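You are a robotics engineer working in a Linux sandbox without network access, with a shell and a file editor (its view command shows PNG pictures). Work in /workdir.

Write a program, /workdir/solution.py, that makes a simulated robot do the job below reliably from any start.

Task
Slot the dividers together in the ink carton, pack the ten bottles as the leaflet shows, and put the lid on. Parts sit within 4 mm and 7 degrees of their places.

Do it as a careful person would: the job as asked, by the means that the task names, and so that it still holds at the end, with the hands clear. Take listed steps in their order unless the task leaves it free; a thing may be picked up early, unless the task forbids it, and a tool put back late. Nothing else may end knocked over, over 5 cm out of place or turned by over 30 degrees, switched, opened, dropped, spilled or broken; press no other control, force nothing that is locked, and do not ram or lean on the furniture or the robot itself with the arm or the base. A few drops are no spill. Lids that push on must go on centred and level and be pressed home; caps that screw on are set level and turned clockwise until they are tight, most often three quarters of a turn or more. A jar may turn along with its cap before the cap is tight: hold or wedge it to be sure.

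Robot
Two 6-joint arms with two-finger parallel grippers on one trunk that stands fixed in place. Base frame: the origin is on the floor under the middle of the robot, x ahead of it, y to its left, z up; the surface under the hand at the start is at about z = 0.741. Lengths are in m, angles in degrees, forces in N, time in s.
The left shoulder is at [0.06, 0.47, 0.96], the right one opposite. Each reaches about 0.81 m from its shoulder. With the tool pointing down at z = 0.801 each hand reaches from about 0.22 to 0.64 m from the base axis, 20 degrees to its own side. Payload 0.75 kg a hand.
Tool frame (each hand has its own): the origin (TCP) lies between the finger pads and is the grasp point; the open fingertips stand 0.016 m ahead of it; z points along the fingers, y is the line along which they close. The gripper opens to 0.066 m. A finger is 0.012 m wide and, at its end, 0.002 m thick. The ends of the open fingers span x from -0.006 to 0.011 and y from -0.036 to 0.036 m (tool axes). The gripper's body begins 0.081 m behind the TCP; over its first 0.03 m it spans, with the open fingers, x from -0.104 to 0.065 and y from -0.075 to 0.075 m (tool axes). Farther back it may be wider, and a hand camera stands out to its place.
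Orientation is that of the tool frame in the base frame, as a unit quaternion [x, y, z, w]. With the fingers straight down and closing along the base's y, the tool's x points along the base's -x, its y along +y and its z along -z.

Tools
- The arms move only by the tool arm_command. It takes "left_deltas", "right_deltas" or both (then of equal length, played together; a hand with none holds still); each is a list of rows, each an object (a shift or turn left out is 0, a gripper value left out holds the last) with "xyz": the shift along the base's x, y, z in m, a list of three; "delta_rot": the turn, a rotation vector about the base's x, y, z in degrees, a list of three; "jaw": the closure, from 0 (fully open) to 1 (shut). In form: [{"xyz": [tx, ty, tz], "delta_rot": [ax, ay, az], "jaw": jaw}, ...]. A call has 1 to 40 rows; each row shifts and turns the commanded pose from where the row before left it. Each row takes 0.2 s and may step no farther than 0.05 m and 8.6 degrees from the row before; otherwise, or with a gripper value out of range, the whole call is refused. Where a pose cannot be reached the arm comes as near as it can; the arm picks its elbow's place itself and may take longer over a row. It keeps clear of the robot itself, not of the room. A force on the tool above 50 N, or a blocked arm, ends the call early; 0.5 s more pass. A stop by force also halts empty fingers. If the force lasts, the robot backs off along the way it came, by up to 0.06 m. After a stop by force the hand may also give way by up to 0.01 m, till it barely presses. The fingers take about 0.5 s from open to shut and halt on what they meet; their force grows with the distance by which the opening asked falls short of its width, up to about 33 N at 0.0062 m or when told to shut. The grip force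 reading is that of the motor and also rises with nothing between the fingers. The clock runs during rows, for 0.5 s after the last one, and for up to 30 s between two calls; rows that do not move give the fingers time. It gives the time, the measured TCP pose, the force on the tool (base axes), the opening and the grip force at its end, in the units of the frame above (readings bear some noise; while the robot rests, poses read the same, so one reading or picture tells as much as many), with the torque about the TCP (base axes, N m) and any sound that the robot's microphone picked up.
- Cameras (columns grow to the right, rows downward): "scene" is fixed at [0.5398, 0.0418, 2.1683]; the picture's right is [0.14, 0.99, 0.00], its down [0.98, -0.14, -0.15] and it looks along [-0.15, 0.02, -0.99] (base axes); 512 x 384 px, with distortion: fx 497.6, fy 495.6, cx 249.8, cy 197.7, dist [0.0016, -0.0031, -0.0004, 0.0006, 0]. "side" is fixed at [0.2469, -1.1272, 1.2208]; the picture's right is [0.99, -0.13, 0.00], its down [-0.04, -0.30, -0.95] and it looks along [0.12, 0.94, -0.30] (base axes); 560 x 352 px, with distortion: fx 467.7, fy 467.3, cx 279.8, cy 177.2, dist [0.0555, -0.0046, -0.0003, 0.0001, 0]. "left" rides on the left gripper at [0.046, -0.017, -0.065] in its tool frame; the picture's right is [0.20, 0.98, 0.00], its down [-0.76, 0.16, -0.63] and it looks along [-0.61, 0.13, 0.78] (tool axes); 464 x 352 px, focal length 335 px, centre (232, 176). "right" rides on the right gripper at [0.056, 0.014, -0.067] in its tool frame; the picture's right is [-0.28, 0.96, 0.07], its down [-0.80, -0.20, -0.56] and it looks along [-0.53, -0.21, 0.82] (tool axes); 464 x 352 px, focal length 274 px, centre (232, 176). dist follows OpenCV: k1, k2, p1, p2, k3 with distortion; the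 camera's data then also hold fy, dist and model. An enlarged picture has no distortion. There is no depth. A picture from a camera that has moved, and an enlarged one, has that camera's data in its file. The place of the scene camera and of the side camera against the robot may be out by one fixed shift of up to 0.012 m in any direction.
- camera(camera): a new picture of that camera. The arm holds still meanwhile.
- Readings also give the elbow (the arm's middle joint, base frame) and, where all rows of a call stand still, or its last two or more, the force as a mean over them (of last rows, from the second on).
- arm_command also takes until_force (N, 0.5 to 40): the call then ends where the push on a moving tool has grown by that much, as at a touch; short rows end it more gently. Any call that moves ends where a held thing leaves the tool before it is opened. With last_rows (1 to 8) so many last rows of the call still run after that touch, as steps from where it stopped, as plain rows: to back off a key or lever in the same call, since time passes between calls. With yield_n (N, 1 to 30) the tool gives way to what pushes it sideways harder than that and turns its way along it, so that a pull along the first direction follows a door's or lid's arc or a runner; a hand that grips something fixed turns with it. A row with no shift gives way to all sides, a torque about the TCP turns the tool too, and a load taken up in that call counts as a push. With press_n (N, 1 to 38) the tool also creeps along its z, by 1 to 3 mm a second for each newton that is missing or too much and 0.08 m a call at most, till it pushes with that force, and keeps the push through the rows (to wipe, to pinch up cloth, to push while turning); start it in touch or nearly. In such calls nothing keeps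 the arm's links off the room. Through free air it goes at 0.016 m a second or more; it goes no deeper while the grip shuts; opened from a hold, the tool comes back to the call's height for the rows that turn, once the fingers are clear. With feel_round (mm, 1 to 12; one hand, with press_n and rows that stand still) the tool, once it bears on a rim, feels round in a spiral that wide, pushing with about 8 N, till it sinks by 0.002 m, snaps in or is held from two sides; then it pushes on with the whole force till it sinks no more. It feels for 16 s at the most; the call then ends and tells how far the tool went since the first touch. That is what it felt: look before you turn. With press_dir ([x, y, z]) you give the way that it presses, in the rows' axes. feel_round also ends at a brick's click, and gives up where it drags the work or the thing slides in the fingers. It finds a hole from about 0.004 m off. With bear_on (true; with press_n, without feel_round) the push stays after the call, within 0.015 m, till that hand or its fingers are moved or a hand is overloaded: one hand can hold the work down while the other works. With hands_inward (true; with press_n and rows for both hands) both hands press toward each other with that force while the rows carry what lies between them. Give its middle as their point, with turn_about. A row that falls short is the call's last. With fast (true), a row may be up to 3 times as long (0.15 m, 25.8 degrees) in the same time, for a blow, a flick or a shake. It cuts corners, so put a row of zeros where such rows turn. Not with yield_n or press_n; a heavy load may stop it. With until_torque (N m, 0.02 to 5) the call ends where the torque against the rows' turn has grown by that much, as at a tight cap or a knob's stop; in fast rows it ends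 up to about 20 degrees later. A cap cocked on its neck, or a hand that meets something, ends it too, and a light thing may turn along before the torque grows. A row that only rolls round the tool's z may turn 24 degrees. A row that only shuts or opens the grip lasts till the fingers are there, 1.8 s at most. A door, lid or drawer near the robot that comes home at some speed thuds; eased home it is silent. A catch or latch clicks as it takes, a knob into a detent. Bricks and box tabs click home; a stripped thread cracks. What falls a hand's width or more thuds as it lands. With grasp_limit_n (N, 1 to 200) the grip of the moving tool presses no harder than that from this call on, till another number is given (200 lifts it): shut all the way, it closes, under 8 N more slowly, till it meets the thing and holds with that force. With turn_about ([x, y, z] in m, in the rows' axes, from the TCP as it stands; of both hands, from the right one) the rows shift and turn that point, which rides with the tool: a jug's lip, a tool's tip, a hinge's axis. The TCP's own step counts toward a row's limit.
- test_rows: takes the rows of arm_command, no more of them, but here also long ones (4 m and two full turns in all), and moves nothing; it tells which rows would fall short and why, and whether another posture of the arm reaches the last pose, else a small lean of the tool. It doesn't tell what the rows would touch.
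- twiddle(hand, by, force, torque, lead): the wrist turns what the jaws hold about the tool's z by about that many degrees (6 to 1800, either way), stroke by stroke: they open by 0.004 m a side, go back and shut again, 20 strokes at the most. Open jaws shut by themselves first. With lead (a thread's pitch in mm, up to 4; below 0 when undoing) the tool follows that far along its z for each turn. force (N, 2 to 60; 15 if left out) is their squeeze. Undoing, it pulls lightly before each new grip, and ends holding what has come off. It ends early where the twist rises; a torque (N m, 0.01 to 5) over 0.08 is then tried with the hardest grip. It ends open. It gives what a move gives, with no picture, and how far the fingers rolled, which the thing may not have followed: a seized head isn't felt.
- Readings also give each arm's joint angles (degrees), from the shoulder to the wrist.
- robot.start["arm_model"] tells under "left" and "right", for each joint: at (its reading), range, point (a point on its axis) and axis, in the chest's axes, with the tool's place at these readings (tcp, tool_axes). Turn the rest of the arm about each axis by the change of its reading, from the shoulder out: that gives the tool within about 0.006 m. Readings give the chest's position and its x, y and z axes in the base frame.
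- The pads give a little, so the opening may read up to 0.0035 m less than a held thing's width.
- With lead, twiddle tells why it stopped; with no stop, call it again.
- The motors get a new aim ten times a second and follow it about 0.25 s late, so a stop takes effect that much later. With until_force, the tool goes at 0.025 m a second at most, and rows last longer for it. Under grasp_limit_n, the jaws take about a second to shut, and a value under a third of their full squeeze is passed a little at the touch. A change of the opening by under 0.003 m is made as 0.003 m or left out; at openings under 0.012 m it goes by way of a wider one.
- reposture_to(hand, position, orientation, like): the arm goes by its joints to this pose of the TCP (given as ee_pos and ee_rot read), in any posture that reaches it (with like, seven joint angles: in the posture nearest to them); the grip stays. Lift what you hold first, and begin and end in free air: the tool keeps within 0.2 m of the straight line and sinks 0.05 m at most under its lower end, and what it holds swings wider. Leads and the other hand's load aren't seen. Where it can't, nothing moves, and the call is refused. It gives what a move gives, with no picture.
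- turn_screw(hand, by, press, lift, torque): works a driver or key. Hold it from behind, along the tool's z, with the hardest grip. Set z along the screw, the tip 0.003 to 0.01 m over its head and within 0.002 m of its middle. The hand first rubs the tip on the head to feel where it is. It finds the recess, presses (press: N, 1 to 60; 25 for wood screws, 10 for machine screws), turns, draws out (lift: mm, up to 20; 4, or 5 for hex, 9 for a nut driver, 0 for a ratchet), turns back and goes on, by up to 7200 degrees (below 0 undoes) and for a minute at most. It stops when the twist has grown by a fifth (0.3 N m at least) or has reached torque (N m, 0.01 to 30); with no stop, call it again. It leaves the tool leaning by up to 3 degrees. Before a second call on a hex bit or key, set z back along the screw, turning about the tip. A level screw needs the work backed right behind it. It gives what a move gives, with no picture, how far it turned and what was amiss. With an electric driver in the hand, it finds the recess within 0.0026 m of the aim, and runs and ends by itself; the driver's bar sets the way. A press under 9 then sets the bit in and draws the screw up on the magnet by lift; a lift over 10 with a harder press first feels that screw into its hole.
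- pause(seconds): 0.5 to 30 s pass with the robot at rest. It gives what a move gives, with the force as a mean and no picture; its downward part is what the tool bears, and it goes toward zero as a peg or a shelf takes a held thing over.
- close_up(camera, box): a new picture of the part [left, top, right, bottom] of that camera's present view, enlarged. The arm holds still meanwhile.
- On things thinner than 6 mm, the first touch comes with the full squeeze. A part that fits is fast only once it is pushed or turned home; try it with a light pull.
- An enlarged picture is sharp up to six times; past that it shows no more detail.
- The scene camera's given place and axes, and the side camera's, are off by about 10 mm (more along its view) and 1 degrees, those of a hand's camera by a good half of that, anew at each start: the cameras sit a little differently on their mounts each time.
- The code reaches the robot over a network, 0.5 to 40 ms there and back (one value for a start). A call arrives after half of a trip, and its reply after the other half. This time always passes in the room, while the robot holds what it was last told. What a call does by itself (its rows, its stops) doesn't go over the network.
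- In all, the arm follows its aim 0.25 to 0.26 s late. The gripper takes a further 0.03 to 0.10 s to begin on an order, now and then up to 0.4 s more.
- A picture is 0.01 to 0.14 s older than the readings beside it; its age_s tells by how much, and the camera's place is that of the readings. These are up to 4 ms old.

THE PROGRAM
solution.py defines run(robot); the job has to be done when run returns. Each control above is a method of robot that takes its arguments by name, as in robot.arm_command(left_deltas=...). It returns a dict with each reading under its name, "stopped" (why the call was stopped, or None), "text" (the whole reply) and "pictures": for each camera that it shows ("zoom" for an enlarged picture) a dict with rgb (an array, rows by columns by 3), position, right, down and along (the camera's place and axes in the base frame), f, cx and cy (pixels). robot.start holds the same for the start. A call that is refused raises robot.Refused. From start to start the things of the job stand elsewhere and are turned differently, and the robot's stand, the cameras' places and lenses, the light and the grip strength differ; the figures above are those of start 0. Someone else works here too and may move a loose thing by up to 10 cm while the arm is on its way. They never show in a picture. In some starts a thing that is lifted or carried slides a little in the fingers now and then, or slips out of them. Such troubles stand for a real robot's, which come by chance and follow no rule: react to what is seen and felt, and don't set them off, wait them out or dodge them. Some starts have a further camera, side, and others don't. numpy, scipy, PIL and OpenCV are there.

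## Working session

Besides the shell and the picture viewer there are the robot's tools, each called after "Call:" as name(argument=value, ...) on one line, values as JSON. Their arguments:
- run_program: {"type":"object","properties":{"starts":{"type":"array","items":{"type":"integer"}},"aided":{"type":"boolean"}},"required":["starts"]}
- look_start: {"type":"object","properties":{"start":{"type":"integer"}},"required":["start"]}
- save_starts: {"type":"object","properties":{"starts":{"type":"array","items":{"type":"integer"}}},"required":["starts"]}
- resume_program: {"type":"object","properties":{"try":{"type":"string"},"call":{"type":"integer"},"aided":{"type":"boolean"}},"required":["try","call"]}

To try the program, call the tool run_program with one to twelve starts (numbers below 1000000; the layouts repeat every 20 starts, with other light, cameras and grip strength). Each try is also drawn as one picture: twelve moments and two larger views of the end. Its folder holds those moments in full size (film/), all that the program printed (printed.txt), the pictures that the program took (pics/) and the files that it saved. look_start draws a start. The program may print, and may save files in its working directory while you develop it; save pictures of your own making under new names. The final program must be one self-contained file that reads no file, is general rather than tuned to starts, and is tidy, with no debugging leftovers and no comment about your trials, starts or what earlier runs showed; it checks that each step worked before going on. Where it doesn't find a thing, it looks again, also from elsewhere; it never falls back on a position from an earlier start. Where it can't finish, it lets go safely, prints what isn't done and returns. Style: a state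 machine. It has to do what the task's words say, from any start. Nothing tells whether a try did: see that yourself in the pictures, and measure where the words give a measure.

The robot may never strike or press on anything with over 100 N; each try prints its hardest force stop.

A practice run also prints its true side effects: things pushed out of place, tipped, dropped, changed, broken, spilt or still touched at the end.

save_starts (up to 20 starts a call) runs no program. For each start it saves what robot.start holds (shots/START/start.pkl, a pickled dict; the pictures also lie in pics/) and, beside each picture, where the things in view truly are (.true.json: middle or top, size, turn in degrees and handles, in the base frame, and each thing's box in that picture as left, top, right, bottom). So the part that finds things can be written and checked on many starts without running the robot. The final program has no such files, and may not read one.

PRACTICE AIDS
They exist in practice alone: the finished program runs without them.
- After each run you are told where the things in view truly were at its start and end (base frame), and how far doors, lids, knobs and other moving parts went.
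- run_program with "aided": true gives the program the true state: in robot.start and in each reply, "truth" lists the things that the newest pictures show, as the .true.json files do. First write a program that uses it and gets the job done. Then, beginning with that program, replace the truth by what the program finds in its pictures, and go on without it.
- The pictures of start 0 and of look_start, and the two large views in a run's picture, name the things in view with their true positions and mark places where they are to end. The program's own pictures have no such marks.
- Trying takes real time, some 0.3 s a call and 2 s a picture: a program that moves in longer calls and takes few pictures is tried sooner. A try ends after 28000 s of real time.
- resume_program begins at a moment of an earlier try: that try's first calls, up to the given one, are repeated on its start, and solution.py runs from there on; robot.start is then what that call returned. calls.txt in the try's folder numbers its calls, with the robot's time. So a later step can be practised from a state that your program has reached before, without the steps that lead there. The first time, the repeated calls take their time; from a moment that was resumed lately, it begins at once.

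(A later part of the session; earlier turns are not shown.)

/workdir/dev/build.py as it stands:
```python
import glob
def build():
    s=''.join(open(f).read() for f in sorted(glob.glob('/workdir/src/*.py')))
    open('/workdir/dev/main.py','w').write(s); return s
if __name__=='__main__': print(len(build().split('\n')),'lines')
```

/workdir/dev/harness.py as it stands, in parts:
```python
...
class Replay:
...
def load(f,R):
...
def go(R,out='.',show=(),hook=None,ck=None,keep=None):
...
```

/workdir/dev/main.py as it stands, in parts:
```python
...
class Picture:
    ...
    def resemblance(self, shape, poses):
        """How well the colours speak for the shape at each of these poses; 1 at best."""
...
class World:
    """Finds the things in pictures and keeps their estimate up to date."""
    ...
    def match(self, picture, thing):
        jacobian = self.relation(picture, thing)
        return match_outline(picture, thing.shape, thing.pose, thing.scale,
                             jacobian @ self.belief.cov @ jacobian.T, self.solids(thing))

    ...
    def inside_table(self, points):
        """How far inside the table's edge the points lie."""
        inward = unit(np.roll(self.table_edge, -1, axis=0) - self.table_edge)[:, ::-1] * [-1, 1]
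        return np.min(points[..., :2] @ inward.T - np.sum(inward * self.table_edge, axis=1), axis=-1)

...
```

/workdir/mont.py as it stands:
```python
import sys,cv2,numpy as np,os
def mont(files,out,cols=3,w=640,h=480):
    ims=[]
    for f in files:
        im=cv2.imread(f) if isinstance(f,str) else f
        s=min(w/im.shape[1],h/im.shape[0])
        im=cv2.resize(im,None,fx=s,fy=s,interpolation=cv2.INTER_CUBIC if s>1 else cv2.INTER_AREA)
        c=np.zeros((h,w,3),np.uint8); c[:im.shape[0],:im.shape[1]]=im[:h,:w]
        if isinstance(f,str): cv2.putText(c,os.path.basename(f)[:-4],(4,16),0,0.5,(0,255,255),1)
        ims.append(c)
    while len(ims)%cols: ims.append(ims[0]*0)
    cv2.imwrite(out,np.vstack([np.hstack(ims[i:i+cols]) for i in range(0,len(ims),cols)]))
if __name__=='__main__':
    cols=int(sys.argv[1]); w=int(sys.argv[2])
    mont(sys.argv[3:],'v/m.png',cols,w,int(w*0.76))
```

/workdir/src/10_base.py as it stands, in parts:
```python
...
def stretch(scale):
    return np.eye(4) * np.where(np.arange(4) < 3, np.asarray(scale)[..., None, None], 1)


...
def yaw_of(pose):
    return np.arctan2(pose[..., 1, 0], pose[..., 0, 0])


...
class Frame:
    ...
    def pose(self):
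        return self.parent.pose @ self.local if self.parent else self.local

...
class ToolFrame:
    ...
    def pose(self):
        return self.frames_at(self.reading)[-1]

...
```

```bash
cd /workdir; L=runs/019_start102/log.txt; grep -v "^ " $L | grep -v "INSPECT\|GRASP\|CARRY\|RELEASE" | cut -c1-150 | sed -n '1,40p'
```

```text
12 t12 SURVEY>calibrate missing [] ['red', 'black', 'blue']
43 t122 CALIBRATE>choose L 223.5 [0 -0.4 0 2.2 2.2 -2.6] [1.1 -0.2 -0.1 -0.7 -0.6 2.4]
43 t122 CHOOSE>inspect left black bottle cost 0.3 at [291.7 54.7] -> table [320 250 -40] q [-39.9 12.2 123.2 -2.1 37.2 2.6] tilt 5
61 t154 ALIGN>lower est [-0.7 0 4.7 0 0.2 0]
62 t155 LOWER>release est [0.1 -0.2 -0.1 0 -0.3 0.1]
66 t158 VERIFY>choose est [0.3 0.1 0 0 0 0.2]
66 t158 CHOOSE>inspect left carton cost 1 at [399.6 78.2] -> table [310 40 -120] q [-53.8 45.8 69.2 -12.4 58.9 73.5] tilt 10
81 t176 ALIGN>lower est [1 -0.7 6.4 -0.1 0 0.3]
82 t178 LOWER>release est [-0.1 0.8 0.1 0 0 0]
86 t181 VERIFY>choose est [-0.4 0.2 0 0 0 0.2]
86 t181 CHOOSE>inspect left long divider cost 0.5 at [355.8 405.5] -> seat [0 0 0] q [-59.6 41.2 77.8 -1.9 58.6 62.6] tilt 0
106 t202 ALIGN>lower est [-0.3 -0.2 58.9 -0.3 0.3 0] true-est [0.1 0.1 1.2] tilt 1
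110 t207 LOWER>stand_up est [0.6 -1.3 11.3 0 -0.2 -0.5] true-est [-0.9 0 0.8] tilt 0
113 t210 STAND_UP>release est [0.4 -0.8 0 -0.1 -0.2 -0.5] true-est [-0.7 -0.6 0.1] tilt 0
117 t214 VERIFY>choose est [-0.3 -0.3 -0.1 0.4 -0.2 -0.4] true-est [0 -0.8 0.1] tilt 0
117 t214 CHOOSE>inspect left short divider cost 1.4 at [322.6 390.9] -> seat [-66.1 0 90] q [-53.2 33.5 92.4 -2 51.6 -21] tilt 0
136 t235 ALIGN>lower est [0.3 0.1 61.1 0.1 -0.1 -0.2] true-est [-0.1 0.3 1] tilt 0
142 t242 LOWER>release est [0.1 1.3 2.5 0.5 -0.3 0.8] true-est [-0.7 -1.2 0.6] tilt 1
146 t245 VERIFY>choose est [-0.5 0.7 2.1 0.4 0 0.8] true-est [-0.7 -0.1 1] tilt 0
146 t245 CHOOSE>inspect left short divider cost 1.9 at [289.4 376.4] -> seat [66.1 0 90] q [-69 40.2 80.5 6.2 49.5 -41.2] tilt 10
162 t269 ALIGN>lower est [0.3 0.1 65.1 0.5 0.1 0] true-est [0.5 -1.8 -0.1] tilt 0
169 t276 LOWER>back_off est [0.4 0.4 2.6 0.4 -0.3 0.1] true-est [-0.8 -1.7 0.4] tilt 0
170 t279 BACK_OFF>align 
179 t286 ALIGN>lower est [0 -1.2 58.1 -0.3 0.2 0.1] true-est [0 -1.9 0.9] tilt 1
185 t292 LOWER>release est [0.9 0.9 2.2 0 -0.3 -0.2] true-est [-0.2 -2.4 0.9] tilt 0
189 t295 VERIFY>choose est [-0.3 0.6 2 0.4 0 -0.4] true-est [0.3 -1.1 1.1] tilt 0
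189 t295 CHOOSE>inspect left short divider cost 2.3 at [256.6 361.6] -> seat [-22 0 90] q [-60.1 31.9 96.3 5.2 40.9 -31.1] tilt 10
205 t317 ALIGN>lower est [-0.4 -0.3 65.1 0.3 -0.2 -0.1] true-est [0.1 0.8 0.9] tilt 0
211 t324 LOWER>release est [-0.1 -0.3 2.4 0.2 -0.2 0.2] true-est [-1.1 0.3 0.7] tilt 0
215 t327 VERIFY>choose est [-0.9 0.6 1.9 0.3 0.9 -0.3] true-est [0 -0.1 1.1] tilt 1
215 t327 CHOOSE>inspect left short divider cost 3.3 at [224.9 347.1] -> seat [22 0 90] q [-64.9 35.4 89.6 5.7 44.5 -35.8] tilt 10
230 t347 ALIGN>lower est [0.6 -0.6 65.6 0.1 0.1 -0.3] true-est [-0.2 0.3 0.4] tilt 0
237 t355 LOWER>back_off est [2 1.2 2.5 0.5 -0.8 0.1] true-est [-2 -1.8 0.6] tilt 1
238 t358 BACK_OFF>align 
243 t361 ALIGN>lower est [0.1 -0.6 63.5 0.1 0 0] true-est [0 -0.9 0.6] tilt 0
249 t368 LOWER>release est [1.3 -1.7 2.4 0.3 -0.4 -0.4] true-est [-0.9 0.4 0.7] tilt 1
253 t372 VERIFY>choose est [0.6 0.7 2 0.3 -0.5 -0.1] true-est [-0.7 -0.9 1] tilt 1
253 t372 CHOOSE>inspect right red bottle cost 2.1 at [486.7 -39.9] -> seat [-88.1 22.1 180] q [60.6 50.4 59.5 -2.9 40.8 4.1] tilt 30
272 t401 ALIGN>lower est [-0.5 -0.5 60.1 0.1 0 0.2] true-est [-1.2 1.6 0.1] tilt 0
279 t408 LOWER>back_off est [-3.6 -1.1 3.1 0 0.7 0.1] true-est [1.9 1.4 0.1] tilt 0
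```

```bash
cd /workdir && cat > dev/tr.py <<'E'
import pickle,sys,glob
d=glob.glob('/workdir/runs/'+sys.argv[1]+'*')[0]; a,b=int(sys.argv[2]),int(sys.argv[3]); names=sys.argv[4:]
f=open(d+'/replies.pkl','rb'); s=pickle.load(f); n=0; last=None
if s['time']>0: n=int(sorted(glob.glob(d+'/ck/*'))[0].split('/')[-1][:3])
while True:
    try: name,kw,r=pickle.load(f)
    except EOFError: break
    n+=1
    if a<=n<=b:
        x=[(u['name'][:8],[round(c*1000) for c in u['centre']],u.get('tilt')) for u in r.get('truth',[]) if any(k in u['name'] for k in names)]
        extra={k:v for k,v in r.items() if 'sound' in k}
        if x!=last or extra: print(n,x,extra or '')
        last=x
E
python3 dev/tr.py 019_start102 111 143 long carton; grep "see 1[1-4]" runs/019_start102/log.txt | grep "long\|carton"
```

```text
111 [('ink cart', [319, 32, 774], 0), ('long div', [318, 33, 776], 0)] 
112 [('ink cart', [319, 32, 774], 0), ('long div', [318, 33, 775], 0)] 
137 [('ink cart', [319, 32, 774], 0), ('long div', [323, 30, 775], 9)] 
138 [('ink cart', [319, 32, 774], 0), ('long div', [331, 25, 748], 90)] 
141 [('ink cart', [320, 32, 774], 0), ('long div', [331, 25, 748], 90)] 
142 [('ink cart', [320, 31, 774], 0), ('long div', [331, 25, 748], 90)] 
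    see 14 long divider q0.80 n735 [-4 1.4 0.1 0.1 1.2 -0.5] sd [0.6 1 1.7 0.4 0.3 0.2] 
    see 113 carton q0.94 n54 [0 -0.1 -0.3 0 0 0.1] sd [2.2 0.1 0.1 0.1 0.1 0.3] 
    see 113 long divider q0.77 n187 [-1.1 1.5 0 0.2 0.1 0.1] sd [0.5 0.3 0.4 0.3 0.4 0.2] 
    see 117 carton q0.91 n346 [0.5 0.1 0 0 0 -0.1] sd [0.2 0.1 0.2 0.1 0.1 0.1] 
    see 117 long divider q0.81 n353 [-0.3 -0.3 -0.1 0.4 -0.2 -0.4] sd [0.6 0.3 0.8 0.3 0.4 0.1] 
    see 131 carton q0.94 n166 [0.2 -0.3 0 0 0 0] sd [0.2 0.2 0.2 0.1 0.1 0.1] 
    see 131 long divider q0.80 n316 [-0.2 -0.4 0.3 -0.3 0.4 0.2] sd [0.2 0.3 0.3 0.4 0.2 0.1] 
    see 146 carton q0.92 n263 [0.1 1.3 0 0 0 -0.2] sd [0.1 0.2 0.2 0.1 0.1 0.1] 
    see 146 long divider q0.24 n243 [0 0 0 0 0 0] sd [0.3 0.4 0.4 0.4 0.3 0.2] FAIL
```

```bash
cd /workdir && python3 - <<'E'
import pickle
f=open('runs/019_start102/replies.pkl','rb'); s=pickle.load(f); n=0
while n<140:
    name,kw,r=pickle.load(f); n+=1
    if n>=135: print(n,[u for u in r['truth'] if 'short' in u['name'] and u['centre'][1]<.1])
E
grep "mv 13[0-9]" runs/019_start102/log.txt; export OMP_NUM_THREADS=1; python3 dev/harness.py runs/019_start102 131; python3 - <<'E'
import pickle,cv2,numpy as np
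f=open('/workdir/runs/019_start102/replies.pkl','rb'); s=pickle.load(f); n=0; I=[]
while n<140:
    name,kw,r=pickle.load(f); n+=1
    if n in(131,136,137): print(list(r['pictures']))
E
```

```text
135 [{'name': 'short divider', 'centre': [0.351, 0.091, 0.837], 'size': [0.084, 0.003, 0.058], 'yaw': 149.0, 'tilt': 0, 'foot_top_z': [0.808, 0.866]}]
136 [{'name': 'short divider', 'centre': [0.352, 0.089, 0.837], 'size': [0.084, 0.003, 0.058], 'yaw': 149.0, 'tilt': 0, 'foot_top_z': [0.808, 0.866]}]
137 [{'name': 'short divider', 'centre': [0.353, 0.088, 0.832], 'size': [0.084, 0.003, 0.058], 'yaw': 150.0, 'tilt': 0, 'foot_top_z': [0.803, 0.861]}]
138 [{'name': 'short divider', 'centre': [0.354, 0.088, 0.823], 'size': [0.084, 0.003, 0.058], 'yaw': 150.0, 'tilt': 0, 'foot_top_z': [0.794, 0.852]}]
139 [{'name': 'short divider', 'centre': [0.353, 0.088, 0.807], 'size': [0.084, 0.003, 0.058], 'yaw': 150.0, 'tilt': 0, 'foot_top_z': [0.778, 0.837]}]
140 [{'name': 'short divider', 'centre': [0.352, 0.09, 0.787], 'size': [0.084, 0.003, 0.058], 'yaw': 150.0, 'tilt': 0, 'foot_top_z': [0.757, 0.816]}]
      mv 130 l [327.4 107.1 877.8] off [0.2 0.3 1.7 -0.3 0 0.1] lead [0 0.6 0.2 0.2 -0.6 -0.2] +++--+ gap 1.8 F [1.1 -3.7 4.5]
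      mv 132 l [326.8 107.9 864.2] off [0.1 1 -0.1 -0.2 0.1 0.1] lead [-0.4 0.8 -0.1 0.7 -0.3 -0.4] -+++-+ gap 1.8 F [1.3 -3.1 4.4]
      mv 133 l [325.5 108 861.9] off [-1.2 0.8 -2.3 0.5 0 0.1] lead [-0.2 0.6 -0.3 0.3 -0.4 -0.2] -+++-- gap 1.8 F [-1.6 2.7 2.1]
      mv 134 l [325 107.5 861.7] off [-1.3 0.3 -0.2 0.2 0.3 0] lead [0.1 0.8 -0.3 0.2 -0.7 0.1] +++--+ gap 1.8 F [-1.6 1.4 3.6]
      mv 135 l [326 108.1 860.6] off [-0.3 1 -1.2 0.4 0.1 -0.3] lead [0.1 0.7 -0.2 0.3 -1 -0.2] ++++-+ gap 1.8 F [-2.2 2.7 3.7]
      mv 136 l [326.8 106.5 860.5] off [0.3 -0.7 -0.1 -0.1 0 -0.2] lead [0.1 0.8 -0.1 0.1 -0.9 -0.6] +++--- gap 1.8 F [-3 1.3 4.1]
      mv 137 l [327.8 105.5 855.8] off [1.1 -1.3 1.6 -0.5 -0.1 0.3] lead [0 0.9 0.1 0.3 -0.8 -0.5] +++--- gap 1.8 F [2.7 -2.8 5.1]
      mv 138 l [328.1 105.4 846.7] off [1.3 -1.5 0.4 -0.2 -0.1 0.3] lead [0 0.7 0.3 0.2 -0.9 -0.4] +++--- gap 1.8 F [2.6 -1.4 4]
      mv 139 l [328 105.6 831.3] off [1.2 -1.2 0 -0.3 -0.1 0.3] lead [0 0.8 0.1 0.2 -0.7 -0.4] +++--- gap 1.8 F [3.2 -2.7 6]
['zoom']
[]
[]
```

View /tmp/rp/ov/131.png

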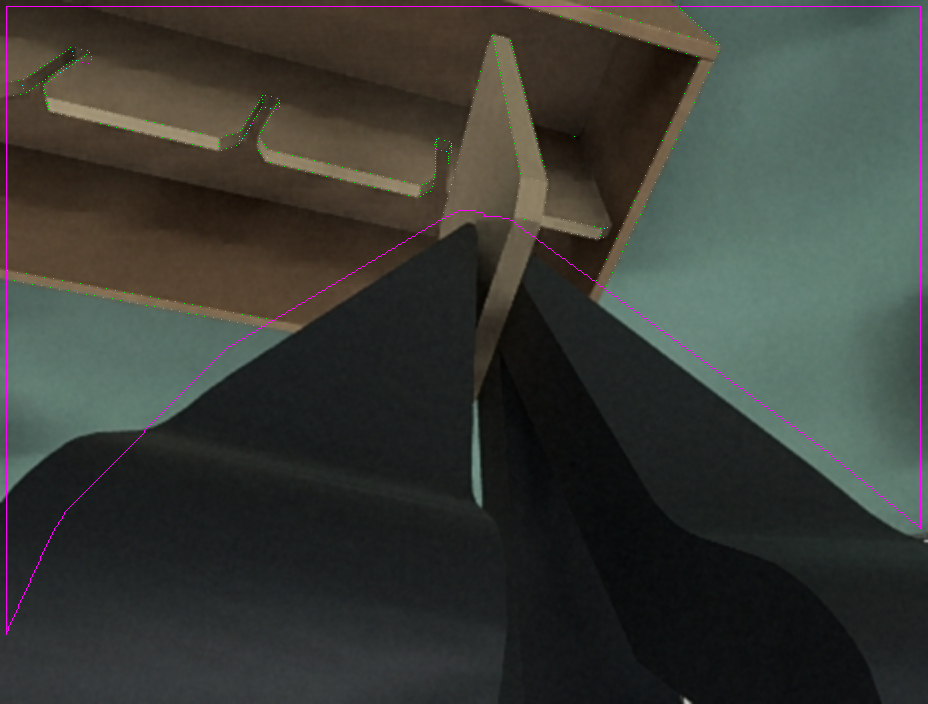

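```bash
cd /workdir && export OMP_NUM_THREADS=1; grep -v "^ " runs/019_start113/log.txt | cut -c1-150; grep FAIL runs/019_start113/log.txt | cut -c1-60; python3 dev/harness.py runs/019_start113 12; python3 -c "
import cv2; im=cv2.imread('/tmp/rp/ov/012.png'); print(im.shape); cv2.imwrite('v/m.png',im[350:950,100:1400])"
```

```text
12 t10 SURVEY>calibrate missing ['long divider', 'short divider', 'short divider', 'short divider', 'short divider'] ['blue', 'black', 'red']
44 t119 CALIBRATE>choose L 222.4 [-0.5 0 0.2 2.1 -1.1 -3] [0.3 0 -0.1 0 -0.1 0.2]
44 t119 CHOOSE>inspect left carton cost 0.7 at [400.5 39.4] -> table [350 80 -15] q [-51.7 28.9 100.1 6.7 44.3 -40.2] tilt 10
47 t131 INSPECT>grasp 
55 t141 GRASP>carry 
56 t145 CARRY>align 
61 t150 ALIGN>lower est [-0.5 1.1 4.2 0.1 0.1 0]
62 t150 LOWER>release est [0.1 0.6 -0.2 -0.1 0.1 0.2]
65 t155 RELEASE>verify 
66 t155 VERIFY>choose est [-0.4 1.1 0 0 0 0.3]
PRINT 66 Setback: no long divider is within reach.
66 t155 RECOVER>None 
    see 19 rack q0.27 n189 [0 0 0 0 0 0] sd [2.5 3.9 3.1 0.3
    see 25 rack q0.14 n208 [0 0 0 0 0 0] sd [0.9 2 1.1 0.1 0
(1113, 1483, 3)
```

View /workdir/v/m.png

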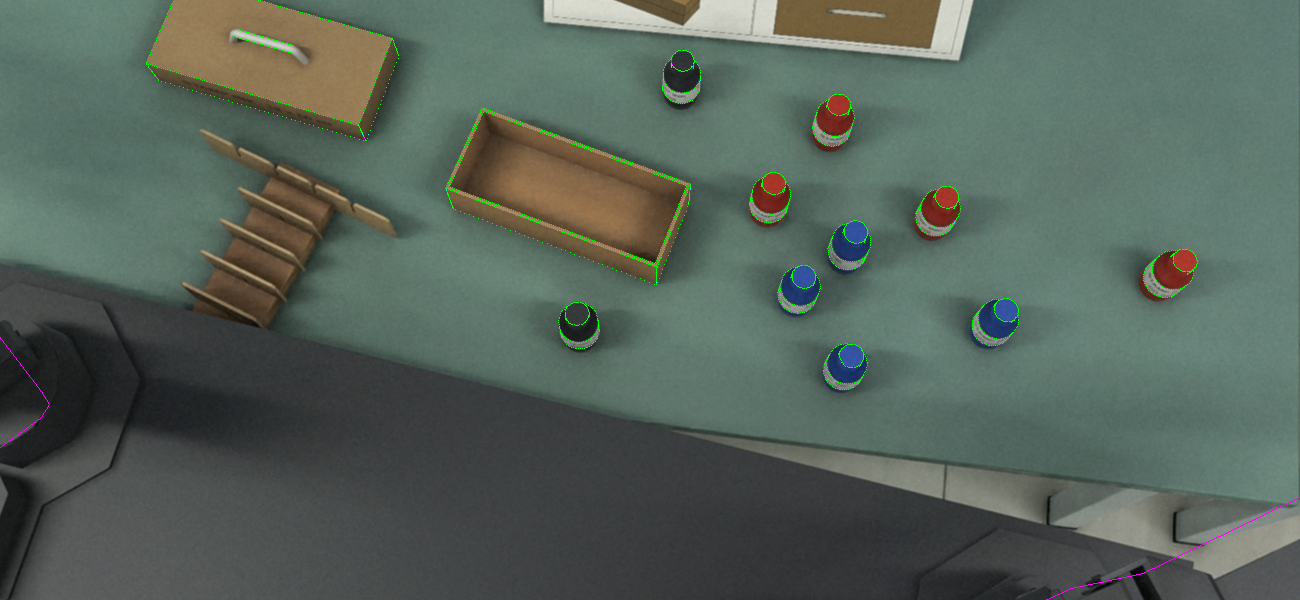

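```bash
cd /workdir && export OMP_NUM_THREADS=1; cat dev/surveys.py dev/t_detect.py; python3 - <<'E'
import sys; sys.path.insert(0,'dev')
from harness import *
f=World.try_out
def g(s,p,t,pose,par,sig):
    r=f(s,p,t,pose,par,sig)
    if t is s.rack: m=s.match(p,t); print(pose[:2,3]*1000,'%.0f'%(yaw_of(pose)/DEG),'res %.2f'%p.resemblance(t.shape,pose@stretch(s.scale)),m and '%.2f %d'%(m.quality,m.count),'in %.2f'%s.inside_table(pose[:2,3]))
    return r
World.try_out=g
go(Replay('runs/019_start113',12),'/tmp/rp')
E
python3 mont.py 2 640 start0/pics/000_side.png runs/019_start113/film/11*
```

```text
import sys,pickle,glob,time,os; sys.path[:0]=['/workdir/dev','/workdir']
import build; build.build()
from dbg import *
from mont import mont
np.set_printoptions(precision=2,suppress=True,linewidth=170)
def surveys():
    for d in sorted(glob.glob('/workdir/runs/010_*')):
        s=pickle.load(open(d+'/survey.pkl','rb')); yield d.split('start')[1],stitch(s['full'],s['tiles']),camera_pose(s['full']),s['truth']
    for d in ('126','47'):
        s=pickle.load(open(f'/workdir/runs/012_start{d}/cal.pkl','rb')); yield d,s['big'],camera_pose(s['whole']),s['truth']
from surveys import *
to=World.try_out; log=[]
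def t2(s,p,t,pose,*a):
    m=to(s,p,t,pose,*a); r=p.resemblance(t.shape,pose@stretch(s.scale)) if t.shape.probes else 0
    q=m or s.match(p,t); log.append((t.shape,r,q.quality if q else 0,inv(p.frame.pose)@(q.pose if q else pose))); return m
World.try_out=t2
for n,big,C,truth in surveys():
    w=World(); log.clear()
    t=time.time(); p=Picture(big,Frame(w.belief,None,C,spread(12,12,20,1,1,1))); w.search(p)
    N,E=compare(w,truth); good={}; bad=[]
    for sh,r,q,P in log:
        c=[t for t in w.things if t.found and t.shape is sh and norm((inv(p.frame.pose)@t.pose)[:3,3]/(inv(p.frame.pose)@t.pose)[2,3]-P[:3,3]/P[2,3])<.008]
        if c: good[c[0]]=max(good.get(c[0],(0,0)),(round(float(q),2),round(float(r),2)))
        else: bad.append((round(float(q),2),round(float(r),2),[k for k,v in {**BOTTLES,**vars(main)}.items() if v is sh][0]))
    print(n,'%.1fs'%(time.time()-t),[t.name for t in w.things if not t.found],'err',norm(E,axis=1).max().round(1),w.read_leaflet(p),'minq',min((v,t.name) for t,v in good.items()),'minr',min((v[1],t.name) for t,v in good.items() if v[1]),'false',max(bad))
[293.8 320.1] 80 res 0.88 0.52 319 in 0.07
[718.6 863.4] -81 res 0.65 0.69 222 in -0.17
[319.0 275.8] -15 res 0.44 0.32 319 in 0.10
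```

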